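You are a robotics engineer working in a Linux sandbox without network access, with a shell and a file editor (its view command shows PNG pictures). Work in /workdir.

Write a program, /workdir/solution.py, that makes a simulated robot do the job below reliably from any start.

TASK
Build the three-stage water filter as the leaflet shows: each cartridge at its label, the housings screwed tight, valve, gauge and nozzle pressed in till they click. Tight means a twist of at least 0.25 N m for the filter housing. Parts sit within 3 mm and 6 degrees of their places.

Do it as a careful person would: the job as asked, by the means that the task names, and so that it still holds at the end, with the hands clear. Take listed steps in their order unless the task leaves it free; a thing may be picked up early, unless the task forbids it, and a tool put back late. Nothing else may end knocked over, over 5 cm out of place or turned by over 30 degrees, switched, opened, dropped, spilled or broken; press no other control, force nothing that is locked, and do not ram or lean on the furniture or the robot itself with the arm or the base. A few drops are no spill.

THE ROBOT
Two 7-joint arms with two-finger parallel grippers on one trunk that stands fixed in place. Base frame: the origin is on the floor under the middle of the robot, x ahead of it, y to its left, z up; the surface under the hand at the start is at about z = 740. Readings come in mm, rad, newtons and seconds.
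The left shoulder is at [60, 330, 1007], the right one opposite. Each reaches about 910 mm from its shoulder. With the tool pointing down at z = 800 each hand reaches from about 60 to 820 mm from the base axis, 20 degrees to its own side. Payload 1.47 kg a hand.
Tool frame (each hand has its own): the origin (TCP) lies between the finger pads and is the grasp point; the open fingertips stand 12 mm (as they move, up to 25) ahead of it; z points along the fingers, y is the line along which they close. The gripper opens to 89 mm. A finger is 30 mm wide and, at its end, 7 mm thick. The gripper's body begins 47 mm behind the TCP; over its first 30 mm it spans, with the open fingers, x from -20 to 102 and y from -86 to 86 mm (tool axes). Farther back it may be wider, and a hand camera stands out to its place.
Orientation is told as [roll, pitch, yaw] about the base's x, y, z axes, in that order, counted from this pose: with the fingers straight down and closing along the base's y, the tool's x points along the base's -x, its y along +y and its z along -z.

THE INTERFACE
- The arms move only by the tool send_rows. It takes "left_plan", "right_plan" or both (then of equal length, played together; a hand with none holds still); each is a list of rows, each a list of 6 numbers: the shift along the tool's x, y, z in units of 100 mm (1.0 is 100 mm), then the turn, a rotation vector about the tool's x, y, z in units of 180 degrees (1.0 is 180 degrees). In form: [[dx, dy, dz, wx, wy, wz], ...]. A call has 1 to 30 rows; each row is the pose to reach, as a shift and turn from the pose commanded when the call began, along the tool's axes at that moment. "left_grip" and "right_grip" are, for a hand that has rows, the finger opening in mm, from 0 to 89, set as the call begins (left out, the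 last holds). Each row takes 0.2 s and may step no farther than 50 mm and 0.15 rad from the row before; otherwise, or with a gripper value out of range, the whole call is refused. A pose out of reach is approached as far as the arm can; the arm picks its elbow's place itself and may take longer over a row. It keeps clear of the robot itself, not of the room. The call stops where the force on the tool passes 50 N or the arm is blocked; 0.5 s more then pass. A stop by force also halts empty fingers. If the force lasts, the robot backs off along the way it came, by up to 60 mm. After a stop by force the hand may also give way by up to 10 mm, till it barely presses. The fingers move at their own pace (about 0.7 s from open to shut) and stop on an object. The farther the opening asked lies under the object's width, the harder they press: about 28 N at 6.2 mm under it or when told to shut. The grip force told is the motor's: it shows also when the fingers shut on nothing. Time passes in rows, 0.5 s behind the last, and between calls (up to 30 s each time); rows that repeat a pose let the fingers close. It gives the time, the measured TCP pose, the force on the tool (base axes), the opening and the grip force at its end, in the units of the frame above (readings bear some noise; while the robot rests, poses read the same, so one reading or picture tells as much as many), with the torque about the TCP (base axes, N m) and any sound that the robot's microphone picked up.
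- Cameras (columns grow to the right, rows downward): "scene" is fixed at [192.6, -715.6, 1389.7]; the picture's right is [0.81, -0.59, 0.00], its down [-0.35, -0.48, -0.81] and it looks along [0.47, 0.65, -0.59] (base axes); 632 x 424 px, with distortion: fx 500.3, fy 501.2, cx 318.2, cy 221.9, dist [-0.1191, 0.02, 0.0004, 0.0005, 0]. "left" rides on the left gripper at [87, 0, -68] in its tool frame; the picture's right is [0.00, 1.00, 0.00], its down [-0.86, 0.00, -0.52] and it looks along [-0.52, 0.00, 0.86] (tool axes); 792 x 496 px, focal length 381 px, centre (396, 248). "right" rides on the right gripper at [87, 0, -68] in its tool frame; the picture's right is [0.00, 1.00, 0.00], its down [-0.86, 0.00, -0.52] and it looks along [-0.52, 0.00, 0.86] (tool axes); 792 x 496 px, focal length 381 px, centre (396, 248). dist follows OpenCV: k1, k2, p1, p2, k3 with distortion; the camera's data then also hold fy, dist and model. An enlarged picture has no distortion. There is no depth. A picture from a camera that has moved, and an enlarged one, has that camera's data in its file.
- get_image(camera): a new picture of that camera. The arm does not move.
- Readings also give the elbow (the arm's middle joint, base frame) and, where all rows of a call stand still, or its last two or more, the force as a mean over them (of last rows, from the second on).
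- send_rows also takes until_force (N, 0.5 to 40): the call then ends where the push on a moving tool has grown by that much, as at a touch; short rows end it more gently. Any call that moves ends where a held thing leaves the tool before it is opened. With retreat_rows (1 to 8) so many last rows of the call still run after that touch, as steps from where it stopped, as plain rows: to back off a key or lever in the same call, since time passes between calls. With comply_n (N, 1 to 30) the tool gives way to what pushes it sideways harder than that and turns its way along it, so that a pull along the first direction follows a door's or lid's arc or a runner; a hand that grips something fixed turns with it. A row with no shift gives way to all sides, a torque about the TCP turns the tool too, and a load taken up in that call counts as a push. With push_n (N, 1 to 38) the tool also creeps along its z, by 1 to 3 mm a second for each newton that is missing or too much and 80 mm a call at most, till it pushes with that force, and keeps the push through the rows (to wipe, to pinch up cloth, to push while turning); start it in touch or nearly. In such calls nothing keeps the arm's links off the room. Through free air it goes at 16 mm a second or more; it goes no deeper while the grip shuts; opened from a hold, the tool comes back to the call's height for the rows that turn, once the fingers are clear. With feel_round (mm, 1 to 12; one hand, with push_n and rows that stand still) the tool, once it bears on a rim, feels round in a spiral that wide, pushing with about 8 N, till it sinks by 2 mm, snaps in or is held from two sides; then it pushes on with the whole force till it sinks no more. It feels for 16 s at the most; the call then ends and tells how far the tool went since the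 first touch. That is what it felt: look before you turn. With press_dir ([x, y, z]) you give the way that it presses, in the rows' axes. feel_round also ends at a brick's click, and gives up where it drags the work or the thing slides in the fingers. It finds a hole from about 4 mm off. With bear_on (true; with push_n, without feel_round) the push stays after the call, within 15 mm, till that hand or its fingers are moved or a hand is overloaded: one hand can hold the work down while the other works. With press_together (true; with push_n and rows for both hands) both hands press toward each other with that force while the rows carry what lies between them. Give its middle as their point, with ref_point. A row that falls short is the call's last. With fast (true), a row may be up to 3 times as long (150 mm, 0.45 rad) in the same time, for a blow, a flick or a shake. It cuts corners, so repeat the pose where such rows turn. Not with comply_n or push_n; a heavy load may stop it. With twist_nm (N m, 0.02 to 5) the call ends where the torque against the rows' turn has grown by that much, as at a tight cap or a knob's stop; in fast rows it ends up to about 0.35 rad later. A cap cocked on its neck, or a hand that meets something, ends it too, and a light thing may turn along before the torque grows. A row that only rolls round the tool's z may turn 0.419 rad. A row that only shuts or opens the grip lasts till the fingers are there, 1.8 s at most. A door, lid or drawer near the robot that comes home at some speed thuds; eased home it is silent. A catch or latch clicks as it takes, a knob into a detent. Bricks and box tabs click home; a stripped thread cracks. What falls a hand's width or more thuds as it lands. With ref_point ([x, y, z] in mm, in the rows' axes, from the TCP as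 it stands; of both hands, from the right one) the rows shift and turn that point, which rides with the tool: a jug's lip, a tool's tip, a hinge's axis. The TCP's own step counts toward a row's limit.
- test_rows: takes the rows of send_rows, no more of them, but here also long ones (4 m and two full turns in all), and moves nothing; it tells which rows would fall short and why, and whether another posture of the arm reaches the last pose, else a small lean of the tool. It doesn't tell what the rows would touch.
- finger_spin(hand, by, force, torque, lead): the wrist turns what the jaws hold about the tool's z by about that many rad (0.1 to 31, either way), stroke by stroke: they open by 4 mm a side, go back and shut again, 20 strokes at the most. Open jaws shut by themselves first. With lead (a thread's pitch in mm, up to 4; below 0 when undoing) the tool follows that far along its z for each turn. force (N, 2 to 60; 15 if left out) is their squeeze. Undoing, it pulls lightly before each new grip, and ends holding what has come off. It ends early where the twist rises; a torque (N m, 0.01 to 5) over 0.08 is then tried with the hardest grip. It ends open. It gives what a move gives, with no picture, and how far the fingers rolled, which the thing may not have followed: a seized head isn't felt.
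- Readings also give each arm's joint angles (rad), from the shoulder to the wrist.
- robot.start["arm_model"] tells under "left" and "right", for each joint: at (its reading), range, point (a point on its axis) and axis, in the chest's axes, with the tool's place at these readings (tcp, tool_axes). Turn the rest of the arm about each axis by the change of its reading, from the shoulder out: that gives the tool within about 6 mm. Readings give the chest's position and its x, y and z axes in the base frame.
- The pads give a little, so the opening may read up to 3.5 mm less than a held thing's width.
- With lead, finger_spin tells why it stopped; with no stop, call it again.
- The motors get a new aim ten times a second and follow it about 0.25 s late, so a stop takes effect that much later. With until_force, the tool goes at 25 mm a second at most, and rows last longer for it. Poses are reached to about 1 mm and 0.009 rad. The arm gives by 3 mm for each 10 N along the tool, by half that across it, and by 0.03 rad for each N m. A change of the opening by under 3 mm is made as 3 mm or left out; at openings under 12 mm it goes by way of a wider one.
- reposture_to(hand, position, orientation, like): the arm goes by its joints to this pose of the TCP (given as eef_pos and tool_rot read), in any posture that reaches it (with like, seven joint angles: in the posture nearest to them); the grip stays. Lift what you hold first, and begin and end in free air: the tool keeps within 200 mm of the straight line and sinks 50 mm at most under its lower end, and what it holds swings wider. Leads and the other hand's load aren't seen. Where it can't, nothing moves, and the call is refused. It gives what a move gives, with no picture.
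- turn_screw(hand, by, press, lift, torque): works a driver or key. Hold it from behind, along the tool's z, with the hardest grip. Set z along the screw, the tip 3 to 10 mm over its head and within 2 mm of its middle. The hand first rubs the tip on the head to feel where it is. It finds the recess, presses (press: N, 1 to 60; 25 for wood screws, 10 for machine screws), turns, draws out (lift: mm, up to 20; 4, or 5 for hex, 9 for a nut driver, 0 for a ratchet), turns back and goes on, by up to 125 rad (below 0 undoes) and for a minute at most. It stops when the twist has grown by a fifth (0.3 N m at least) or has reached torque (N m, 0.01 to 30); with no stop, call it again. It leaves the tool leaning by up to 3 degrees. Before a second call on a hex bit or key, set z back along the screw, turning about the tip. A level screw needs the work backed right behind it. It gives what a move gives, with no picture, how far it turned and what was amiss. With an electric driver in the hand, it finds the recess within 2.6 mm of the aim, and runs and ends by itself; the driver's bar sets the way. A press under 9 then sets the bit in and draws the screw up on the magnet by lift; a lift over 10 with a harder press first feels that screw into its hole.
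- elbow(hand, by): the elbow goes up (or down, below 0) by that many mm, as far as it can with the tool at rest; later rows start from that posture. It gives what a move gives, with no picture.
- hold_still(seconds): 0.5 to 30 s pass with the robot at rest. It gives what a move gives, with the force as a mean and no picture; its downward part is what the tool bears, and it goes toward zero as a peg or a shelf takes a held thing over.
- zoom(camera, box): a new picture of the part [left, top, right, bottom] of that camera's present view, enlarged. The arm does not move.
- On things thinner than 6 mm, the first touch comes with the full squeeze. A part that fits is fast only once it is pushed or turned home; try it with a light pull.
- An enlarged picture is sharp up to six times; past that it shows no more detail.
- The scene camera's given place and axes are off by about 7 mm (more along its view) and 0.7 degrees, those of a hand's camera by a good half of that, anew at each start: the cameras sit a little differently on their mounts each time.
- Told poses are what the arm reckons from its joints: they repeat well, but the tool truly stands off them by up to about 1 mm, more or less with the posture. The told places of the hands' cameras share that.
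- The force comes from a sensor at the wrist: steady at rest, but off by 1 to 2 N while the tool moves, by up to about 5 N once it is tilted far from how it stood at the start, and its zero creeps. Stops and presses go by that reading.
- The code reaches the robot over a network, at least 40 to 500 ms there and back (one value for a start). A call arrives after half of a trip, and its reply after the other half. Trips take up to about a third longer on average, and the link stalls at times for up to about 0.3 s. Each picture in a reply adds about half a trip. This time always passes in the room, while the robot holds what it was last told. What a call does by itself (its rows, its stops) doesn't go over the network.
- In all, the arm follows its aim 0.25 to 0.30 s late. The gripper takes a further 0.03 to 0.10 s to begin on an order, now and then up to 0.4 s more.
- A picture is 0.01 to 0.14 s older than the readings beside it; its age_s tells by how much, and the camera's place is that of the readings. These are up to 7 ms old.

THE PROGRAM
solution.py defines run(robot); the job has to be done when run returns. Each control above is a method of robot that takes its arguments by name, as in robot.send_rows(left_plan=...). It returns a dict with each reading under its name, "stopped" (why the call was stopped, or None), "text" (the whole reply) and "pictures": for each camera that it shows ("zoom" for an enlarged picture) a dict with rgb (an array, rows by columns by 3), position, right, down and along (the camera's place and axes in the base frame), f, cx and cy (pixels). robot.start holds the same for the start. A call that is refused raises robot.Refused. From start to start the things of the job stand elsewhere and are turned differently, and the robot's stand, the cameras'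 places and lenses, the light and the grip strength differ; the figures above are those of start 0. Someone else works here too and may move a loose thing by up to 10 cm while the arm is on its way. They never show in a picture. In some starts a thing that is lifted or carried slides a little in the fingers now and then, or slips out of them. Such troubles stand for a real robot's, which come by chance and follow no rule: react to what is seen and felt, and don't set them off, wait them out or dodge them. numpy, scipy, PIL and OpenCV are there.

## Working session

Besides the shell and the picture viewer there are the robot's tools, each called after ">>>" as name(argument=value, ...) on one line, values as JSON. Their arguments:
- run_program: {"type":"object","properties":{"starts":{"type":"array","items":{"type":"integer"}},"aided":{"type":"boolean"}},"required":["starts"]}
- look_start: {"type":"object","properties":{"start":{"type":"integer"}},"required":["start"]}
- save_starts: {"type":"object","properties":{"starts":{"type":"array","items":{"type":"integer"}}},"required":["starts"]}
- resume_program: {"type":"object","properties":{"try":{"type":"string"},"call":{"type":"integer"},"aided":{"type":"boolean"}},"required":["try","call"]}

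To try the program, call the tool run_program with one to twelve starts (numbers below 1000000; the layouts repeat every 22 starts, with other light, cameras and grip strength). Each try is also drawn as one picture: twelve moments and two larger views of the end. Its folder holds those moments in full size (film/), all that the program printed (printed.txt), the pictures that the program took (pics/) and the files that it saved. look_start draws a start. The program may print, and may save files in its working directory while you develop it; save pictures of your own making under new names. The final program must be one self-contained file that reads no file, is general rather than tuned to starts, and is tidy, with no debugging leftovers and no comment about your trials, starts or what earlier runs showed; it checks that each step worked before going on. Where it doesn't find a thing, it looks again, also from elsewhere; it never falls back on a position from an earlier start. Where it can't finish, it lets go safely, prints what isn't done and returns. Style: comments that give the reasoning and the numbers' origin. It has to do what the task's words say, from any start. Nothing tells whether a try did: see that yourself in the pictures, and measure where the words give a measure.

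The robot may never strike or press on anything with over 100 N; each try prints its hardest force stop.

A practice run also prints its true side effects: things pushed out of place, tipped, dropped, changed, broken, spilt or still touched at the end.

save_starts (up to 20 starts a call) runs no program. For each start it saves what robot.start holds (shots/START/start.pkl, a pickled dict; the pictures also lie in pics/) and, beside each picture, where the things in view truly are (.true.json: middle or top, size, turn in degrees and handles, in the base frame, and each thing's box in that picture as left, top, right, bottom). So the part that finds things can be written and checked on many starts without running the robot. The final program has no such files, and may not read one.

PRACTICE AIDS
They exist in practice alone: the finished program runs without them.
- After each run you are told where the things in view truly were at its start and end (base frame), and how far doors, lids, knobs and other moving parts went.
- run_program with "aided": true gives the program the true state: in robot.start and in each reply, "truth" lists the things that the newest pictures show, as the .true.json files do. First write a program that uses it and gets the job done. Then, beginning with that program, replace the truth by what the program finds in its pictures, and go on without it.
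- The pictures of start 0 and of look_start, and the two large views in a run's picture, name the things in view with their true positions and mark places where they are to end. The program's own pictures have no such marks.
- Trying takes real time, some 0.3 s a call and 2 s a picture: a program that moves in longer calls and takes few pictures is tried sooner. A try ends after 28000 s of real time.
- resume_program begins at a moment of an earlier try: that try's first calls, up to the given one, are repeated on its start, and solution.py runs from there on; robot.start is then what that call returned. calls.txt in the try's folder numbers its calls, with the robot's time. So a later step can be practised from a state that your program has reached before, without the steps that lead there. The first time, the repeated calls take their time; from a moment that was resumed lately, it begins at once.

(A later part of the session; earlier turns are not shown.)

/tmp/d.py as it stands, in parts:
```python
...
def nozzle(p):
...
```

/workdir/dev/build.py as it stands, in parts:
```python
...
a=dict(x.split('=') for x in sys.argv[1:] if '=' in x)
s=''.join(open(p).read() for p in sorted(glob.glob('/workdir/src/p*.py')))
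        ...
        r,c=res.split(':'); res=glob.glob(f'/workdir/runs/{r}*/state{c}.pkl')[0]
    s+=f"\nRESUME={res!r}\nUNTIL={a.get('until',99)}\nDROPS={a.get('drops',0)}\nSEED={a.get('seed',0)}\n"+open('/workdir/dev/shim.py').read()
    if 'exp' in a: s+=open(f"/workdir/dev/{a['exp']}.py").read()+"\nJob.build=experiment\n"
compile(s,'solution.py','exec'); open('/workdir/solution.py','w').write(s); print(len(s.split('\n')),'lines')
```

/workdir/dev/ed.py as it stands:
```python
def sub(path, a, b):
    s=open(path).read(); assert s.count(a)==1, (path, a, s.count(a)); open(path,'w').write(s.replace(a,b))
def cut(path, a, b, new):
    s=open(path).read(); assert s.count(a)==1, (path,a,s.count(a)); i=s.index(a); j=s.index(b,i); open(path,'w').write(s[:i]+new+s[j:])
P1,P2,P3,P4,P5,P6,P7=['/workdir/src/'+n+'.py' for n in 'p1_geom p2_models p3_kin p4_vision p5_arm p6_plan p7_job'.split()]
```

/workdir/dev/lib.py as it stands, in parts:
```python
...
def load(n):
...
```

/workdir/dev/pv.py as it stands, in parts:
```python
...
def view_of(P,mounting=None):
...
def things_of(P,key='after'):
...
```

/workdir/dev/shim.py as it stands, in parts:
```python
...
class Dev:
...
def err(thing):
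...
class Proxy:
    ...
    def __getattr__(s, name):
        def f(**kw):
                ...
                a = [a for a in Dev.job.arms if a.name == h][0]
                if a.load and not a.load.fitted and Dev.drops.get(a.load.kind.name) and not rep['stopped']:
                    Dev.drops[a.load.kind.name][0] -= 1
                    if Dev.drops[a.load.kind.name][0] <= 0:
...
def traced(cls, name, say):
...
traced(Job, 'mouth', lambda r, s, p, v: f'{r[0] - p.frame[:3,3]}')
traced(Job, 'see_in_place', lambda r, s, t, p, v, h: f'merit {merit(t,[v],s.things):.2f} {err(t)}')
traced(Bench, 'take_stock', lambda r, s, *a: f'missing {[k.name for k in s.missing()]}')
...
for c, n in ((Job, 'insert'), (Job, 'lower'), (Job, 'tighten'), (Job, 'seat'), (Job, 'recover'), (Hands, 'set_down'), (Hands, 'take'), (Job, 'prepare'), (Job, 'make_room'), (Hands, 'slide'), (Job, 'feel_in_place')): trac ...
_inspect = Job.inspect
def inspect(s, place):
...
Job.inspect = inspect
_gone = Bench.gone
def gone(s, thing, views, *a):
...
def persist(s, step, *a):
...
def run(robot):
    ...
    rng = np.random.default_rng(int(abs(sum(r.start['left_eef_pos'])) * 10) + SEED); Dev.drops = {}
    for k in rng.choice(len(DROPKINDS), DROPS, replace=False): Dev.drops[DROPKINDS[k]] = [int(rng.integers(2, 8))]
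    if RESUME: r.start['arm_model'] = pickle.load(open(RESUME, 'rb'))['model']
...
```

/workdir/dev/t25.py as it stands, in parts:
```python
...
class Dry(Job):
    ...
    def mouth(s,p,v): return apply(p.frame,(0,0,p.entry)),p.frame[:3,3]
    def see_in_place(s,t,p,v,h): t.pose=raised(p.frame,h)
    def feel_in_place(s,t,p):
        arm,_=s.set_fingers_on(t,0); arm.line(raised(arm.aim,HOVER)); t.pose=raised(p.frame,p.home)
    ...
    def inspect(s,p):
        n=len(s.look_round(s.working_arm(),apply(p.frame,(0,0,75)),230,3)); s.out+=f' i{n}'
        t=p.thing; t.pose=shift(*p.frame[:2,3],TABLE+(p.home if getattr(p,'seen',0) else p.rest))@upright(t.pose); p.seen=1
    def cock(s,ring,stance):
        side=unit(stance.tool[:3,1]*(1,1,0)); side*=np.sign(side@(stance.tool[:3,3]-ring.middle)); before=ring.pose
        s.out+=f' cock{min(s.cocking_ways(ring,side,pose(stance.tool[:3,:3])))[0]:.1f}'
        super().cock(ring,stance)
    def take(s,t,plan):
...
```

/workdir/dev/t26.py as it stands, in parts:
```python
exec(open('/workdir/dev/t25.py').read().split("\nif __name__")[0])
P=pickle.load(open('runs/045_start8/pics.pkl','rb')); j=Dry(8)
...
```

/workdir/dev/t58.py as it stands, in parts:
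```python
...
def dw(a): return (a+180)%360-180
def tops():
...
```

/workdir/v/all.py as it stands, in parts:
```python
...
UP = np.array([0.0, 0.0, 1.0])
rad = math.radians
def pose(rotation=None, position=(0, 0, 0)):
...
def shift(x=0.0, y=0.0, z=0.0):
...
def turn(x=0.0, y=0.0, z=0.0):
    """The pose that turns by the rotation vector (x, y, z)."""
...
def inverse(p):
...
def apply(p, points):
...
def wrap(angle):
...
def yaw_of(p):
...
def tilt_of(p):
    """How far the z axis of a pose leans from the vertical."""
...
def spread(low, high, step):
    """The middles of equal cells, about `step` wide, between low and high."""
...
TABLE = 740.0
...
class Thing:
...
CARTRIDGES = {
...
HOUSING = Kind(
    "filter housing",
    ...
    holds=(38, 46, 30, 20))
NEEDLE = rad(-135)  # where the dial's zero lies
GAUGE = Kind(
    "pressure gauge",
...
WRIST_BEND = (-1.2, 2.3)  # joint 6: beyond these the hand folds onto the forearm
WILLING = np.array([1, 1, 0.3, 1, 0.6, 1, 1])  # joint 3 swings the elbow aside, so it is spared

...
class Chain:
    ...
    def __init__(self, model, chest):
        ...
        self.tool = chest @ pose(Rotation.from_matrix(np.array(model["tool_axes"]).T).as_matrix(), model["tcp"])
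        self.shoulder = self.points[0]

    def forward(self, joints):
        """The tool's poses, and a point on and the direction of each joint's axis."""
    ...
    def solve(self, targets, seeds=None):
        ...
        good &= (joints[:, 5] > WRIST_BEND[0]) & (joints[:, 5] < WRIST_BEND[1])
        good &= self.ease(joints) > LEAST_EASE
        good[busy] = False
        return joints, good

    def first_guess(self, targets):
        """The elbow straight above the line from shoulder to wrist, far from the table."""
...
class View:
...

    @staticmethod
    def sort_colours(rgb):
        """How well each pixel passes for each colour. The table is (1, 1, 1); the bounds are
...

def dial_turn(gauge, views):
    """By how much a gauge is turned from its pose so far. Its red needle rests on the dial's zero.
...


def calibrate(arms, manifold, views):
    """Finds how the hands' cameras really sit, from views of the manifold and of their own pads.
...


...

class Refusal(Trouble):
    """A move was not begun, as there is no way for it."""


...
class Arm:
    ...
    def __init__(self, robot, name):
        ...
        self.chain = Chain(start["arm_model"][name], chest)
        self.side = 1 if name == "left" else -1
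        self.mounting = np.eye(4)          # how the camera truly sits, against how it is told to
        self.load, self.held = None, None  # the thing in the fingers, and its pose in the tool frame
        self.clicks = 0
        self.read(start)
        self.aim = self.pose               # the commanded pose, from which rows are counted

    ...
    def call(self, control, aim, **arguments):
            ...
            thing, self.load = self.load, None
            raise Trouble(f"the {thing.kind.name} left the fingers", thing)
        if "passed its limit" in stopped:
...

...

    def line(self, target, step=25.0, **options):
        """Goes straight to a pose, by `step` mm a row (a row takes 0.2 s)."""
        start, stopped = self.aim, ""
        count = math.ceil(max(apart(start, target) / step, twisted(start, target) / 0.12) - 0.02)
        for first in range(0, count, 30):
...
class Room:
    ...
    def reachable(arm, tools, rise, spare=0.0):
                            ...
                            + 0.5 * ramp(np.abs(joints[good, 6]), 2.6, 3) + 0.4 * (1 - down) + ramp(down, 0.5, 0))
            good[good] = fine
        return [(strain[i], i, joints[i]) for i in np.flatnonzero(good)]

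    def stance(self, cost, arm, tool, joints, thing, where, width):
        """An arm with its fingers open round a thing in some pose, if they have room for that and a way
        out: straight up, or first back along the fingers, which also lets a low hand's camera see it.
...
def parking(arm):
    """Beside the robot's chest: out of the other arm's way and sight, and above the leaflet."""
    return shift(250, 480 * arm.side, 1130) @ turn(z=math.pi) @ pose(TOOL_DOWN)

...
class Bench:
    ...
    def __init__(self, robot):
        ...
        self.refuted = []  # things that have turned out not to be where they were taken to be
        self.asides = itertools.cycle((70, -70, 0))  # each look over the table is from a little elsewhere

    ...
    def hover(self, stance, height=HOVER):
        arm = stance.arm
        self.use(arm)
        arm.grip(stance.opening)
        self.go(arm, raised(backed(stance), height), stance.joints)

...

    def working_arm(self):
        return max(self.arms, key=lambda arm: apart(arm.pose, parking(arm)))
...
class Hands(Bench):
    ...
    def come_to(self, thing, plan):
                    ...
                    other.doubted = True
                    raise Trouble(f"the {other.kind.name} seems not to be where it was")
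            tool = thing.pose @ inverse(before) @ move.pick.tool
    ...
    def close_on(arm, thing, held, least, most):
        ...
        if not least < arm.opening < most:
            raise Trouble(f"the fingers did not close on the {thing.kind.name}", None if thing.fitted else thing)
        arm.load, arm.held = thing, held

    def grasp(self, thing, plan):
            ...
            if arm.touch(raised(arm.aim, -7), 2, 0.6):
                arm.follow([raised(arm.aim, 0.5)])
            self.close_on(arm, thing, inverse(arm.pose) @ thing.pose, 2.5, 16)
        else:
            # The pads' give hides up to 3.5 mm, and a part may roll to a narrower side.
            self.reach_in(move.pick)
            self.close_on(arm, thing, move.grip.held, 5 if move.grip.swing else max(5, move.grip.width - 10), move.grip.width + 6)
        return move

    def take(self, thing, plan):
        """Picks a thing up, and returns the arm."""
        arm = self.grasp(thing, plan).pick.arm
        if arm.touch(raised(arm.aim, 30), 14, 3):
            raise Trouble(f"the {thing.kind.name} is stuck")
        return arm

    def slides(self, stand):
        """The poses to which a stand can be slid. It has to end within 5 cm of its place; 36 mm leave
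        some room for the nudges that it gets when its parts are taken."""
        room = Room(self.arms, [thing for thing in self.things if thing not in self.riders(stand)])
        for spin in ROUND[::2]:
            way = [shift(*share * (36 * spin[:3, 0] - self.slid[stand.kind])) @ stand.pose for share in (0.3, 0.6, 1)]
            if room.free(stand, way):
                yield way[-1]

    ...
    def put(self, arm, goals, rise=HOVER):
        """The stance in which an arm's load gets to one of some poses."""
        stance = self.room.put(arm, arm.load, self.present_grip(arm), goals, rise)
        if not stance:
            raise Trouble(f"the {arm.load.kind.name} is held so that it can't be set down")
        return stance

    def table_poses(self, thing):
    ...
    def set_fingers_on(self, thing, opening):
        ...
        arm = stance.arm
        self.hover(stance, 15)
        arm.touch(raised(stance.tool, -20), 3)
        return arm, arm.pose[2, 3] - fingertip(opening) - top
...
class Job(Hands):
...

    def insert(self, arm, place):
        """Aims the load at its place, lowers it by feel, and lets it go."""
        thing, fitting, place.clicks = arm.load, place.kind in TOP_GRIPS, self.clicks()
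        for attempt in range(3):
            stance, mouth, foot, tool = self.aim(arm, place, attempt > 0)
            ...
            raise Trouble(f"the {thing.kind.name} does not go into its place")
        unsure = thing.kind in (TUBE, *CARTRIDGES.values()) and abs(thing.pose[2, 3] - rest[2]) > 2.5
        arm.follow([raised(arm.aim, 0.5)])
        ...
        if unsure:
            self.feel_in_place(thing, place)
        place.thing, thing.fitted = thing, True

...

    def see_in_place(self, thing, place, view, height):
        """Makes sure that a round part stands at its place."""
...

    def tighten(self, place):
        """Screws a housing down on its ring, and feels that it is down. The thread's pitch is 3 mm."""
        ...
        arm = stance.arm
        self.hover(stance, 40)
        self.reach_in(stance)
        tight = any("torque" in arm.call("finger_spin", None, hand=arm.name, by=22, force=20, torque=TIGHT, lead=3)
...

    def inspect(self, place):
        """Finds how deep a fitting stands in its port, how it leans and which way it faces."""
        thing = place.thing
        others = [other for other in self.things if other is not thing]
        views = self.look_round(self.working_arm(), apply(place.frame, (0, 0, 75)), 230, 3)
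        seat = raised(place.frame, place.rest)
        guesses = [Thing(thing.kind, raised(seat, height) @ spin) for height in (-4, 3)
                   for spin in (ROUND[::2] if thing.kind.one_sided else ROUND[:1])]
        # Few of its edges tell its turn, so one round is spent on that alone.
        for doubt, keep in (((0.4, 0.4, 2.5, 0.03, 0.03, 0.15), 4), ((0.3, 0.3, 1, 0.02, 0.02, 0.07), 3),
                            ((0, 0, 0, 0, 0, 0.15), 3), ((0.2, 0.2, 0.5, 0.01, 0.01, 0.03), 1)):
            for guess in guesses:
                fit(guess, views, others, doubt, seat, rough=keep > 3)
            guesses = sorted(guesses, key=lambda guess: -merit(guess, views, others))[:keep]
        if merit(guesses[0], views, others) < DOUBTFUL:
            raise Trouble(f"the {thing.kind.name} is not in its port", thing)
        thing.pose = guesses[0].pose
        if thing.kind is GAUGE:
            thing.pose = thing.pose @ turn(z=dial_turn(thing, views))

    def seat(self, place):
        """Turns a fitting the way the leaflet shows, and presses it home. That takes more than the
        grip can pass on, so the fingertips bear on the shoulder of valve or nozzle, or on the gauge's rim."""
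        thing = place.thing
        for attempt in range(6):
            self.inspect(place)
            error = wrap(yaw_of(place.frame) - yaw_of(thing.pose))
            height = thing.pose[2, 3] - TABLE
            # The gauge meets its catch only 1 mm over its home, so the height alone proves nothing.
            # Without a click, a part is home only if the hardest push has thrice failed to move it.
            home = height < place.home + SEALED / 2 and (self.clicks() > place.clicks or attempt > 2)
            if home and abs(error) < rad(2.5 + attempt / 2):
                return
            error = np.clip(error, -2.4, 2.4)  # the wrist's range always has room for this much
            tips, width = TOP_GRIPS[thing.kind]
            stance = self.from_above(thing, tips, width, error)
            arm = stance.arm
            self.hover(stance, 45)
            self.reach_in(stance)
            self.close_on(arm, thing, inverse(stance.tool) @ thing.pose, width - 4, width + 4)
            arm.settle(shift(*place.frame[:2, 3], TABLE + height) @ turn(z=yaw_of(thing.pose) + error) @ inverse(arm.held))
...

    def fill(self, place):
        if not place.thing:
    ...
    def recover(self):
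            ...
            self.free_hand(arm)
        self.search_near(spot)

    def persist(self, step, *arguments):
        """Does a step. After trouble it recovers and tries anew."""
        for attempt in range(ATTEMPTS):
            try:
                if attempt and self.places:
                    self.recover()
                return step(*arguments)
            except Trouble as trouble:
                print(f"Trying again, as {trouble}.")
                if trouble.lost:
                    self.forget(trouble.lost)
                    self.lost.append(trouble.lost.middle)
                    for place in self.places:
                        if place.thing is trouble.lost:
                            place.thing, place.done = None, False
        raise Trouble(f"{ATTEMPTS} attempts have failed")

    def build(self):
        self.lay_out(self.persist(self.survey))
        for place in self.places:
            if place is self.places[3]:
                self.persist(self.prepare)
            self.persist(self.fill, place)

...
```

```bash
cd /workdir && cp -r src src_054 && python3 - <<'E'
exec(open('/workdir/dev/ed.py').read())
# --- B: the other arm, and shunned stances
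sub(P3,'''WILLING = np.array''','''PARKED = np.array((250.0, 480.0, 1130.0))  # where the left TCP waits while the other arm works; the right one opposite
WILLING = np.array''')
sub(P3,'''        self.shoulder = self.points[0]
''','''        self.shoulder = self.points[0]
        self.side = np.sign(self.shoulder[1])
''')
sub(P3,'''        good &= self.ease(joints) > LEAST_EASE
''','''        good &= self.ease(joints) > LEAST_EASE
        # The robot keeps a wrist some 220 mm off the middle of the other hand.
        other_hand = (PARKED + (30, 0, 60)) * (1, -self.side, 1)
        good &= np.linalg.norm(self.forward(joints)[1][:, 4:] - other_hand, axis=2).min(1) > 250
''')
sub(P5,'''        self.side = 1 if name == "left" else -1
''','''        self.side = self.chain.side
''')
sub(P5,'''        self.clicks = 0
''','''        self.clicks = 0
        self.shunned = []                  # tool poses at which the present step has gone wrong
''')
sub(P5,'''class Refusal(Trouble):''','''class Mishap(Trouble):
    """Chance has upset a step, so the way in which it was done is not to blame."""


class Refusal(Trouble):''')
sub(P5,'''raise Trouble(f"the {thing.kind.name} left the fingers", thing)''','''raise Mishap(f"the {thing.kind.name} left the fingers", thing)''')
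sub(P7,'''raise Trouble(f"the {other.kind.name} seems not''','''raise Mishap(f"the {other.kind.name} seems not''')
sub(P6,'''shift(250, 480 * arm.side, 1130)''','''shift(*PARKED * (1, arm.side, 1))''')
sub(P6,'''            good[good] = fine
''','''            good[good] = fine
        for bad in arm.shunned:
            strain += (ramp(np.linalg.norm(tools[:, :3, 3] - bad[:3, 3], axis=1), 40, 15)
                       * ramp(Rotation.from_matrix(tools[:, :3, :3] @ bad[:3, :3].T).magnitude(), 0.7, 0.2))
''')
sub(P7,'''        self.asides = itertools''','''        self.stance = None  # the latest that a hand has made for
        self.asides = itertools''')
sub(P7,'''        arm = stance.arm
        self.use(arm)
        arm.grip(stance.opening)
''','''        arm, self.stance = stance.arm, stance
        self.use(arm)
        arm.grip(stance.opening)
''')
sub(P7,'''        stance = self.room.put(arm, arm.load, self.present_grip(arm), goals, rise)
        if not stance:
            raise Trouble(f"the {arm.load.kind.name} is held so that it can't be set down")
        return stance
''','''        self.stance = self.room.put(arm, arm.load, self.present_grip(arm), goals, rise)
        if not self.stance:
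            raise Trouble(f"the {arm.load.kind.name} is held so that it can't be set down")
        return self.stance
''')
cut(P7,'''    def persist(self, step''','''    def build(self)''','''    def persist(self, step, *arguments):
        """Does a step. After trouble it recovers and tries anew, in another way if the way may be to blame."""
        for arm in self.arms:
            arm.shunned.clear()
        for attempt in range(ATTEMPTS):
            self.stance = None
            try:
                if attempt and self.places:
                    self.recover()
                return step(*arguments)
            except Trouble as trouble:
                print(f"Trying again, as {trouble}.")
                if self.stance and not isinstance(trouble, Mishap):
                    self.stance.arm.shunned.append(self.stance.tool)
                if trouble.lost:
                    self.forget(trouble.lost)
                    self.lost.append(trouble.lost.middle)
                    for place in self.places:
                        if place.thing is trouble.lost:
                            place.thing, place.done = None, False
        raise Trouble(f"{ATTEMPTS} attempts have failed")

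''')
# --- A: parts that fall into place
sub(P7,'''None if thing.fitted else thing)
        arm.load, arm.held = thing, held''','''None if thing.fitted and arm.opening > 2 else thing)
        arm.load, arm.held = thing, held''')
sub(P7,'''        self.hover(stance, 15)
        arm.touch(raised(stance.tool, -20), 3)''','''        self.hover(stance, 40)
        arm.touch(raised(stance.tool, -20), 3)''')
sub(P7,'''    def insert(self, arm, place):
        """Aims the load at its place, lowers it by feel, and lets it go."""
        thing, fitting, place.clicks = arm.load, place.kind in TOP_GRIPS, self.clicks()
''','''    def guide(self, arm, place):
        """Aims the load at its place, lowers it by feel, and lets it go."""
        thing, fitting = arm.load, place.kind in TOP_GRIPS
''')
cut(P7,'''        unsure = thing.kind in (TUBE''','''    @staticmethod
    def lower''','''        arm.follow([raised(arm.aim, 0.5)])
        self.withdraw(stance)

    def insert(self, arm, place):
        """Puts the load into its place. That a round part is there is seen, or in doubt felt;
        a fitting is inspected before it is pressed."""
        thing, place.clicks = arm.load, self.clicks()
        try:
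            self.guide(arm, place)
            sure = thing.kind is HOUSING or abs(thing.pose[2, 3] - TABLE - place.rest) < 2.5
        except Mishap:  # what slips out on the last stretch may have fallen right into its place
            if np.linalg.norm((thing.pose - place.frame)[:2, 3]) > 10:
                raise
            self.free_hand(arm)
            sure = False
        thing.pose = raised(place.frame, place.rest)
        if thing.kind is RING:
            self.see_seated(thing, place, arm.picture())
        elif thing.kind not in TOP_GRIPS and not (sure and self.seen_at(thing, thing.pose, arm.picture()) > DOUBTFUL):
            self.feel_in_place(thing, place, place.rest)
        place.thing, thing.fitted = thing, True

''')
cut(P7,'''    def see_in_place''','''    def tighten''','''    def seen_at(self, thing, seat, view):
        """How well a picture bears out that a round part stands in some pose, give or take its play."""
        others, guess = [other for other in self.things if other is not thing], Thing(thing.kind, seat)
        fit(guess, [view], others, (0.8, 0.8, 1, 0.02, 0.02, 0), seat)
        return merit(guess, [view], others)

    def see_seated(self, ring, place, view):
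        """Makes sure that a ring lies flat round its boss. Cocked, it has one side on the boss's top."""
        others, seat = [other for other in self.things if other is not ring], raised(place.frame, place.home)
        cocked = [Thing(RING, seat @ way @ shift(3, 0, 7.5) @ turn(y=rad(16))) for way in ROUND[::3]]
        for guess in cocked:
            fit(guess, [view], others, (3, 3, 1, 0.06, 0.06, 0))
        guess, worth = max(cocked, key=lambda guess: merit(guess, [view], others)), self.seen_at(ring, seat, view)
        if merit(guess, [view], others) > max(worth + 0.03, SURE) and tilt_of(guess.pose) > rad(8):
            ring.pose = guess.pose
            raise Trouble("the seal ring lies cocked on its boss")
        if worth < 1.5 * SURE:  # its red shows well, so that a seated ring has 0.6
            raise Trouble("the seal ring is not at its place", ring)
        ring.pose = seat

    def feel_in_place(self, thing, place, highest):
        """Makes sure by touch that a part's foot is between its home and some height. A core tube is the
        highest thing at its boss, so for a cartridge the fingers come down on either side of it."""
        arm, foot = self.set_fingers_on(thing, 22 * (thing.kind in CARTRIDGES.values()))
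        arm.ascend(HOVER)
        thing.pose = raised(place.frame, foot - TABLE)
        if foot - TABLE < place.home - 2.5:
            raise Trouble(f"the {thing.kind.name} is not at its place", thing)
        if foot - TABLE > highest + 2.5:
            fit(thing, [arm.picture()], self.things, (3, 3, 0, 0, 0, 0))
            raise Trouble(f"the {thing.kind.name} is not down in its place")

''')
sub(P7,'''        self.feel_in_place(thing, place)
        if not tight''','''        self.feel_in_place(thing, place, place.home)
        if not tight''')
sub(P7,'''        self.search_near(spot)

''','''        self.search_near(spot)
        for place, ring in itertools.product(self.places[:3], self.all_of(RING)):
            if not ring.fitted and apart(ring.pose, raised(place.frame, place.home)) < 3.5:  # it has slipped round a boss
                for view in self.look_round(self.nearest_arm(ring.middle), ring.middle, 180, 1):
                    self.see_seated(ring, place, view)
                    place.thing, ring.fitted = ring, True

''')
# --- C: the turn of a fitting from straight above
cut(P4,'''def dial_turn''','''def calibrate''','''def red_turn(thing, view, mark):
    """By how much a thing is turned about its axis from its pose so far, as told by some points of a red
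    mark. The gauge's needle is thinner than a pixel's blur, so it only tinges the white."""
    angles = np.radians(np.arange(360))
    points = apply(thing.pose, mark @ axis_turns(UP, angles).transpose(0, 2, 1))
    tinge = view.sample(view.colours["pink"], view.project(points)[0]).mean(1)
    peak = np.maximum(tinge - (tinge.max() + np.median(tinge)) / 2, 0)
    return np.angle(peak @ np.exp(1j * angles))


def spout_turn(nozzle, view):
    """The same for the nozzle, from the way in which the streaks of light run along the top of its spout."""
    points = apply(nozzle.pose, list(itertools.product(spread(8, 21, 0.5), spread(-5.5, 5.5, 0.25), (78,))))
    pixels = view.project(points)[0]
    slopes = np.stack([view.sample(image, pixels)[:, 0] for image in view.slopes], 2)
    x, y = (slopes @ (view.project(points + axis)[0] - pixels)[..., None] for axis in nozzle.pose[:3, :2].T)
    streaks = -(x + 1j * y) ** 2  # a streak has no direction, so its angle counts double
    double = np.angle(streaks.sum())
    for _ in range(3):
        double = np.angle(streaks[np.abs(wrap(np.angle(streaks) - double)) < 0.6].sum())
    return double / 2


def true_turn(fitting, view):
    """Sets a standing fitting's turn right by a view from straight above."""
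    for _ in range(2):
        if fitting.kind is NOZZLE:
            fitting.pose = fitting.pose @ turn(z=spout_turn(fitting, view))
        else:
            centred = Thing(fitting.kind, fitting.pose)
            fit(centred, [view], (), (1, 1, 0, 0, 0, 0))
            fitting.pose = fitting.pose @ turn(z=red_turn(centred, view, NEEDLE if fitting.kind is GAUGE else LEVER))


''')
sub(P2,'''NEEDLE = rad(-135)  # where the dial's zero lies
''','''LEVER = np.array([(x, 0, 46) for x in (13.5, 14.5, 15.5)])  # its upper end
NEEDLE = apply(turn(z=rad(-135)), [(x, 0, 44) for x in range(4, 13)])  # it rests on the dial's zero
''')
sub(P7,'''    def working_arm(self):''','''    def look_down(self, spot, distance):
        """A picture from straight over a spot, from the working arm if that gets there."""
        tools = [viewpoint(spot + distance * UP, yaw, 31) for yaw in range(0, 360, 30)]
        for arm in sorted(self.arms, key=lambda arm: arm is not self.working_arm()):
            for i in np.argsort(np.abs(arm.chain.solve(tools)[0] - arm.joints).sum(1)):
                for view in self.pictures_from(arm, [tools[i]]):
                    return view
        raise Trouble("no camera gets over its goal")

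    def working_arm(self):''')
cut(P7,'''    def inspect(self, place)''','''    def fill(self, place)''','''    def inspect(self, place):
        """Finds how deep a fitting stands in its port, how it leans and which way it faces."""
        thing, middle = place.thing, apply(place.frame, (0, 0, 75))
        others = [other for other in self.things if other is not thing]
        views = self.look_round(self.working_arm(), middle, 230, 3)
        seat = raised(place.frame, place.rest)
        guesses = [Thing(thing.kind, raised(seat, height) @ spin) for height in (-4, 3)
                   for spin in (ROUND[::2] if thing.kind.one_sided else ROUND[:1])]
        # Few of its edges tell its turn, so one round is spent on that alone.
        for doubt, keep in (((0.4, 0.4, 2.5, 0.03, 0.03, 0.15), 4), ((0.3, 0.3, 1, 0.02, 0.02, 0.07), 3),
                            ((0, 0, 0, 0, 0, 0.15), 3), ((0.2, 0.2, 0.5, 0.01, 0.01, 0.03), 1)):
            for guess in guesses:
                fit(guess, views, others, doubt, seat, rough=keep > 3)
            guesses = sorted(guesses, key=lambda guess: -merit(guess, views, others))[:keep]
        if merit(guesses[0], views, others) < DOUBTFUL:
            self.feel_in_place(thing, place, place.entry)
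        thing.pose = guesses[0].pose
        # From the side its turn may be 8 degrees off; from above it is good to 2.
        true_turn(thing, self.look_down(middle, 170))

    def seat(self, place):
        """Turns a fitting the way the leaflet shows, and presses it home. That takes more than the
        grip can pass on, so the fingertips bear on the shoulder of valve or nozzle, or on the gauge's rim."""
        thing, pushes = place.thing, 0
        for attempt in range(9):
            self.inspect(place)
            error = wrap(yaw_of(place.frame) - yaw_of(thing.pose))
            height = thing.pose[2, 3] - TABLE
            # The gauge meets its catch only 1 mm over its home, so the height alone proves nothing.
            # Without a click, a part is home only if the hardest push has thrice failed to move it.
            home = height < place.home + SEALED if self.clicks() > place.clicks else height < place.home + SEALED / 2 and pushes > 2
            if home and abs(error) < rad(2 + attempt / 4):
                return
            # Once it is home it turns hard, so a wide turn is checked before the push.
            push = not home and abs(error) < rad(20)
            error = np.clip(error, -2.4, 2.4)  # the wrist's range always has room for this much
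            tips, width = TOP_GRIPS[thing.kind]
            stance = self.from_above(thing, tips, width, error)
            arm = stance.arm
            self.hover(stance, 45)
            self.reach_in(stance)
            self.close_on(arm, thing, inverse(stance.tool) @ thing.pose, width - 4, width + 4)
            goal = shift(*place.frame[:2, 3], TABLE + height) @ turn(z=yaw_of(thing.pose) + error) @ inverse(arm.held)
            arm.line(goal, 10, 0.02 if home else 0.12)
            arm.settle(goal)
            if push and thing.kind is not GAUGE:
                arm.press(HARDEST, 20)
            self.withdraw(stance)
            if push and thing.kind is GAUGE:
                arm, _ = self.set_fingers_on(thing, 26)
                arm.press(HARDEST - 3, 20)
                arm.ascend(20)
            pushes += push
        raise Trouble(f"the {thing.kind.name} does not go home")

''')
sub(P5,'''    def line(self, target, step=25.0, **options):
        """Goes straight to a pose, by `step` mm a row (a row takes 0.2 s)."""''','''    def line(self, target, step=25.0, angle=0.12, **options):
        """Goes straight to a pose, by no more than a step and an angle in each row (a row takes 0.2 s)."""''')
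sub(P5,'''twisted(start, target) / 0.12)''','''twisted(start, target) / angle)''')
# shim
S='/workdir/dev/shim.py'
cut(S,'_inspect = Job.inspect','_gone = Bench.gone','')
sub(S,'''traced(Job, 'see_in_place', lambda r, s, t, p, v, h: f'merit {merit(t,[v],s.things):.2f} {err(t)}')''','''traced(Job, 'seen_at', lambda r, s, t, p, v: f'merit {r:.2f} {err(t)}')''')
E
python3 dev/build.py drops=2 && grep -n "arm.side\|\.side" src/*.py | cut -c1-150; cat dev/lib.py | head -40
```

```text
2563 lines
src/p3_kin.py:29:        self.side = np.sign(self.shoulder[1])
src/p3_kin.py:72:        other_hand = (PARKED + (30, 0, 60)) * (1, -self.side, 1)
src/p5_arm.py:67:        self.side = self.chain.side
src/p6_plan.py:338:    return shift(*PARKED * (1, arm.side, 1)) @ turn(z=math.pi) @ pose(TOOL_DOWN)
src/p7_job.py:107:            viewpoint((x - abs(aside), arm.side * y + aside, 1200), 180, 31)
src/p7_job.py:156:        close = [view for arm in self.arms[::-1] for view in self.look_round(arm, middle + (0, 50 * arm.side, 0), 270, 4)]
import sys,pickle,time,glob,os
sys.path.insert(0,'/workdir/dev')
from sheet import sheet
PARTS=sorted(glob.glob('/workdir/src/p*.py'))
exec(compile(''.join(open(p).read() for p in PARTS),'/workdir/v/all.py','exec')); open('/workdir/v/all.py','w').write(''.join(open(p).read() for p in PARTS))
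np.set_printoptions(precision=2,suppress=True,linewidth=170)
def load(n):
    L=pickle.load(open(f'/workdir/data/s{n}.pkl','rb')); T={}
    for l in L:
        for t in l[4] or []: T[(t['name'],tuple(t['centre']))]=t
    return L[:-1],L[-1][3],list(T.values())
class FakeArm:
    def __init__(s,h): s.name=h; s.mounting=np.eye(4)
def views_of(L):
    arms={h:FakeArm(h) for h in('left','right')}; V=[]
    for tag,h,p,r,_ in L:
        a=arms[h]; a.pose=pose(Rotation.from_euler('xyz',r[h+'_tool_rot']).as_matrix()@TOOL_DOWN,r[h+'_eef_pos']); a.opening=r[h+'_grip_width']
        v=View(p,a); v.tag=tag; v.rgb=p['rgb']; V.append(v)
    return arms,V
def draw(v,things,crop=None,zoom=1):
    im=np.ascontiguousarray(v.rgb[...,::-1]).copy()
    if zoom!=1: im=cv2.resize(im,None,fx=zoom,fy=zoom,interpolation=cv2.INTER_CUBIC)
    for t in things:
        e=Edges(t,v,[o for o in things if o is not t]); d,w=e.nearest(3)
        for u,dd,ww in zip(e.pixels,d,w):
            u=(u+.5)*zoom-.5; cv2.circle(im,(int(u[0]*16),int(u[1]*16)),14,(0,255,0) if ww>.4 and abs(dd)<1.5 else (255,0,255),-1,cv2.LINE_AA,4)
    if crop is not None:
        c=(v.project(np.array([crop[0]]))[0][0]*zoom).astype(int); h=crop[1]
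        im=cv2.copyMakeBorder(im,2*h,2*h,2*h,2*h,0); c=np.clip(c,-h,np.array(v.size)*zoom+h-1).astype(int)+2*h; im=im[c[1]-h:c[1]+h,c[0]-h:c[0]+h].copy()
    return im
```

```bash
cd /workdir && python3 - <<'E'
exec(open('/workdir/dev/ed.py').read())
sub(P7,'''            if not ring.fitted and apart(ring.pose, raised(place.frame, place.home)) < 3.5:  # it has slipped round a boss
''','''            # A ring may have slipped round a boss by itself.
            if not place.thing and not ring.fitted and apart(ring.pose, raised(place.frame, place.home)) < 3.5:
''')
T='/workdir/dev/t25.py'
sub(T,'''    def see_in_place(s,t,p,v,h): t.pose=raised(p.frame,h)
    def feel_in_place(s,t,p):''','''    def see_seated(s,t,p,v): t.pose=raised(p.frame,p.home)
    def seen_at(s,*a): return 1
    def feel_in_place(s,t,p,h):''')
sub(T,'''s.out+=f' i{n}'
''','''s.out+=f' i{n}'; a=s.working_arm(); s.look_down(apply(p.frame,(0,0,75)),170); s.out+='='if a is s.working_arm() else 'X'
''')
sub(T,'''t.pose=shift(*p.frame[:2,3],TABLE+(p.home if getattr(p,'seen',0) else p.rest))@upright(t.pose); p.seen=1''','''t.pose=shift(*p.frame[:2,3],TABLE+(p.home if s.clicks()>p.clicks else p.rest))@upright(t.pose)''')
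sub(T,'def cock(s,ring,stance):','def cock(s,ring,stance,f):'); sub(T,'super().cock(ring,stance)','super().cock(ring,stance,f)')
E
cat > dev/t62.py <<'E'
exec(open('/workdir/dev/t58.py').read().split("\nif __name__")[0])
for run,k,P,Z,tr in tops():
    t=[x for x in things_of(P) if x.kind.name==k][0]; y=math.degrees(yaw_of(t.pose)); ref=tr if tr==tr else y; v=view_of(P); out=[]
    for start in (0,-10,10):
        c=Thing(t.kind,t.pose@turn(z=rad(start))); true_turn(c,v); out.append(dw(math.degrees(yaw_of(c.pose))-ref))
    print(run,k[-6:],'true' if tr==tr else 'none',f'old {dw(y-ref):.1f}',np.array(out))
E
python3 dev/t62.py; (timeout 560 python3 dev/t25.py 0 1 2 3 4 5 6 7 8 9 10 > v/d1.txt 2>&1 &  timeout 560 python3 dev/t25.py 11 12 13 14 15 16 17 18 19 20 21 > v/d2.txt 2>&1; wait); cat v/d1.txt v/d2.txt
```

```text
054_start122  valve none old 0.0 [-1.42 -1.51 -1.48]
054_start122  valve none old 0.0 [3.19 3.2  3.17]
054_start122  gauge none old 0.0 [0.37 0.37 0.39]
054_start122  gauge none old 0.0 [-0.09 -0.12 -0.12]
054_start122 nozzle none old 0.0 [-0.08 -0.32  0.17]
054_start122 nozzle none old 0.0 [0.69 1.03 1.  ]
054_start124  valve true old -0.9 [0.43 0.49 0.48]
054_start124  valve true old 0.8 [-0.26 -0.26 -0.25]
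054_start124  gauge true old 0.9 [1.02 1.02 1.01]
054_start124  gauge true old 0.7 [0.64 0.64 0.64]
054_start124  gauge true old 0.7 [0.51 0.51 0.52]
054_start124  gauge true old 0.5 [0.61 0.61 0.61]
054_start124  gauge true old 1.5 [1.27 1.27 1.27]
054_start124  gauge true old 0.6 [0.2 0.2 0.2]
054_start124 nozzle true old -1.5 [-0.66 -0.78 -0.59]
054_start124 nozzle true old -0.9 [-0.77 -0.78 -0.75]
054_start124 nozzle true old -2.8 [-0.21 -0.15 -0.31]
054_start125  valve true old 0.7 [-1.46 -1.5  -1.49]
054_start125  valve true old -0.9 [1.03 1.01 0.78]
054_start125  gauge true old -1.0 [0.7  0.7  0.68]
054_start125  gauge true old 1.0 [0.24 0.25 0.23]
054_start125  gauge true old 0.6 [0.72 0.71 0.72]
054_start125  gauge true old 0.2 [0.95 0.95 0.95]
054_start125 nozzle true old -1.2 [-1.01 -1.   -1.02]
054_start125 nozzle true old -1.5 [1.45 1.57 1.4 ]
054_start125 nozzle true old -3.7 [0.6  0.6  0.54]
054_start125 nozzle true old -3.4 [1.11 1.07 1.43]
054_start125 nozzle true old -3.6 [0.44 0.34 0.57]
054_start125 nozzle true old 1.2 [1.67 1.7  1.63]
0: o8 views [4, 4] srR0/0(0.8) cock0.0 srR0/0(0.8) cock0.0 srR0/0(0.8) cock0.0 ivR45/45(1.5)w28s-7> ctR15/15(0.1) ctR15/15(0.1) ctR15/15(0.1) scL15/15(0.1) ccL30/30(0.2) rcL30/30(0.2) fhL0/0(0.0) fhL60/30(0.4) fhL30/60(0.5) ivL50/40(0.3)w26 i3= pgR60/30(1.3)w38> !!the pressure gauge is held so that it can't be set down ['fill', 'fetch', 'find_way', 'bring_near', 'move_to', 'set_down', 'set_down', 'put'] onR40/50(0.4)w19 i3= calls 373 repos 124 98s 
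     ik right [ 499. -316.  783.] ease 0.15 err 0 ['cock', 'cock', 'reach_in', '<lambda>', 'line']
1: o8 views [4, 4] srL8/8(2.6) cock0.0 srR0/0(0.9) cock0.0 srR0/0(0.8) cock0.0 ivL15/15(2.0)w19> onR30/30(2.6)w50s51> ctR30/30(0.2) ctR15/15(0.1) ctR15/15(0.1) scL0/0(0.0) ccL30/30(0.2) rcL15/15(0.1) fhL30/60(0.5) fhR60/30(0.8) fhL30/60(0.7) ivR50/40(0.4)w26 i3= pgL30/30(1.1)w38 i3= onR60/30(0.3)w19 i3= calls 415 repos 144 92s
2: o8 views [4, 4] srR0/0(0.8) cock0.0 srR0/0(0.8) cock0.0 srR0/0(1.1) cock0.0 pgR30/30(1.3)w40> ivR30/30(1.6)w64> onR30/30(2.0)w64s-41> ctR15/15(0.1) ctR15/15(0.1) ctR15/15(0.1) scL15/15(0.1) ccL30/30(0.2) rcR0/0(0.0) fhL15/15(0.1) fhR60/30(0.5) fhL15/75(1.1) ivL50/40(0.5)w26 i3= pgL50/40(0.4)w38 i3= onL30/60(0.6)w19 i3X calls 420 repos 133 109s
/workdir/v/all.py:1061: UserWarning: Gimbal lock detected. Setting third angle to zero since it is not possible to uniquely determine all angles.
  reply = getattr(self.robot, control)(**arguments)
3: o8 views [4, 4] srR0/0(0.8) cock0.0 srR0/0(0.8) cock0.0 srR0/0(0.8) cock0.0 pgR30/60(1.3)w38> ivR30/30(1.3)w30s-13> ctR15/15(0.1) ctR15/15(0.1) ctR15/15(0.1) scL0/0(0.0) ccL15/15(0.1) rcR15/15(0.1) fhL50/40(0.4) fhL50/40(1.0) fhL0/90(2.0) ivL60/30(0.4)w26 i3= pgL32/60(1.3)w38 i3= onR50/50(0.8)w19 i3= calls 408 repos 138 159s
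4: o8 views [4, 4] srR0/0(0.8) cock0.0 srR0/0(0.8) cock0.0 srR0/0(0.8) cock0.0 onR45/45(2.7)w61s61> ctR15/15(0.1) ctR15/15(0.1) ctR15/15(0.1) scL0/0(0.0) ccL15/15(0.1) rcL30/30(0.2) fhL30/60(1.2) fhL40/50(1.5) fhL15/75(1.7) ivL30/60(1.4)w26 i3= pgR15/15(1.6)w38 i3= onL50/40(0.4)w19 i3= calls 388 repos 129 70s
/workdir/v/all.py:1061: UserWarning: Gimbal lock detected. Setting third angle to zero since it is not possible to uniquely determine all angles.
  reply = getattr(self.robot, control)(**arguments)
11: o8 views [4, 4] srR0/0(0.8) cock0.0 srR0/0(0.8) cock0.0 srR0/0(0.9) cock0.0 onR60/60(2.0)w25s-14> ctR15/15(0.1) ctR15/15(0.1) ctR15/15(0.1) scL0/0(0.1) ccL15/15(0.1) rcR15/15(0.1) fhL15/15(0.1) fhL50/40(0.5) fhL0/90(1.8) ivR30/60(0.5)w26 i3= pgR30/30(0.8)w38 i3= onR60/30(0.5)w19 i3= calls 387 repos 129 61s
12: o8 views [4, 4] srR16/16(2.9) cock0.0 srR0/0(0.8) cock0.0 srR0/0(0.8) cock0.0 pgR30/60(1.5)w37> ivL15/15(1.2)w34s-18> ctR30/30(0.2) ctR15/15(0.1) ctR15/15(0.1) scL0/0(0.0) ccL15/15(0.1) rcL15/15(0.1) fhL40/50(0.5) fhL30/60(0.6) fhL15/15(1.0)> fhR40/50(0.5) ivR60/30(0.5)w26 i3= pgL40/50(0.6)w38 i3= onR40/40(0.8)w38 i3= calls 421 repos 139 214s
13: o8 views [4, 4] srL8/8(2.7) cock0.0 srR0/0(0.9) cock0.0 srR0/0(0.8) cock0.0 pgL30/60(1.5)w38> ivL15/15(1.6)w64> onL60/60(4.0)w12> ctR30/30(0.2) ctR15/15(0.1) ctR15/15(0.1) scL0/0(0.0) ccL15/15(0.1) rcL15/15(0.1) fhL50/40(1.0) fhL50/40(0.5) fhL32/60(1.5) ivL40/50(0.5)w26 i3= pgL40/50(0.4)w38 i3= onL60/30(0.5)w19 i3= calls 419 repos 136 183s
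```

```bash
cd /workdir && python3 - <<'E'
exec(open('/workdir/dev/ed.py').read())
S='/workdir/dev/shim.py'
sub(S,'''                if a.load and not a.load.fitted and Dev.drops.get(a.load.kind.name) and not rep['stopped']:
''','''                if a.load and not a.load.fitted and Dev.drops.get(a.load.kind.name) and not rep['stopped'] and (not LATE or any(f.name in ('lower', 'settle') for f in traceback.extract_stack()) and any(f.name == 'guide' for f in traceback.extract_stack())):
''')
sub(S,'''[int(rng.integers(2, 8))]''','''[int(rng.integers(1, 3) if LATE else rng.integers(2, 8))]''')
sub('/workdir/dev/build.py','''SEED={a.get('seed',0)}\\n"''','''SEED={a.get('seed',0)}\\nLATE={a.get('late',0)}\\n"''')
E
python3 dev/build.py drops=9 late=1
```

```text
2565 lines
```

>>> run_program(starts=[127], aided=true)

```text
start 127: the program ran to its end; ended at 1925 s after 686 calls; force stops 1, the hardest at 50 N; side effects: none; picture: runs/055_start127/film.png
truly, at the start (base frame, mm): seal ring middle [561.0, -300.0, 760.0], turned -94.0 degrees; core tube middle [588.0, -418.0, 790.0], turned -80.0 degrees; sediment cartridge middle [434.0, 227.0, 776.0], turned -114.0 degrees; seal ring middle [651.0, -306.0, 760.0], turned -94.0 degrees; core tube middle [637.0, -410.0, 790.0], turned -80.0 degrees; carbon cartridge middle [703.0, 221.0, 776.0], turned -28.0 degrees; seal ring middle [741.0, -312.0, 760.0], turned -94.0 degrees; core tube middle [686.0, -401.0, 790.0], turned -80.0 degrees; resin cartridge middle [467.0, 147.0, 776.0], turned -173.0 degrees; filter housing middle [541.0, 351.0, 767.0], turned 126.0 degrees; filter housing middle [652.0, 350.0, 767.0], turned -35.0 degrees; filter housing middle [750.0, 355.0, 787.0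], turned -90.0 degrees; inlet valve middle [880.0, -77.0, 748.0], turned -108.0 degrees; pressure gauge middle [724.0, -152.0, 762.0], turned -14.0 degrees; outlet nozzle middle [886.0, -230.0, 747.0], turned -119.0 degrees
truly, at the end (base frame, mm): sediment cartridge middle [640.0, 57.0, 820.0], turned 174.0 degrees; carbon cartridge middle [640.0, -29.0, 820.0], turned -106.0 degrees; resin cartridge middle [640.0, -117.0, 820.0], turned 166.0 degrees; filter housing middle [640.0, -30.0, 821.0], turned 41.0 degrees; filter housing middle [640.0, -118.0, 821.0], turned 26.0 degrees; filter housing middle [640.0, 58.0, 821.0], turned 55.0 degrees; inlet valve middle [616.0, 19.0, 781.0], turned -177.0 degrees; pressure gauge middle [429.0, 6.0, 758.0], turned -119.0 degrees; outlet nozzle middle [886.0, -230.0, 747.0], turned -119.0 degrees
[304] Trying again, as the carbon cartridge seems not to be where it was.
[326] Trying again, as the carbon cartridge left the fingers.
[518] Trying again, as the inlet valve left the fingers.
[533] Trying again, as no hand gets at the inlet valve.
[559] Trying again, as the fingers did not close on the inlet valve.
[587] Trying again, as the right hand has met something.
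[602] Trying again, as no hand gets at the inlet valve.
[614] Trying again, as no hand gets at the inlet valve.
[626] Trying again, as no hand gets at the inlet valve.
[638] Trying again, as no hand gets at the inlet valve.
[649] Trying again, as no hand gets at the inlet valve.
[660] Trying again, as no hand gets at the inlet valve.
[672] Trying again, as no hand gets at the inlet valve.
[683] Trying again, as no hand gets at the inlet valve.
[683] Giving up, as 12 attempts have failed. Not fitted: inlet valve, pressure gauge, outlet nozzle.
[686] END calls 686 t 1925 cpu 1289 pics 120
```

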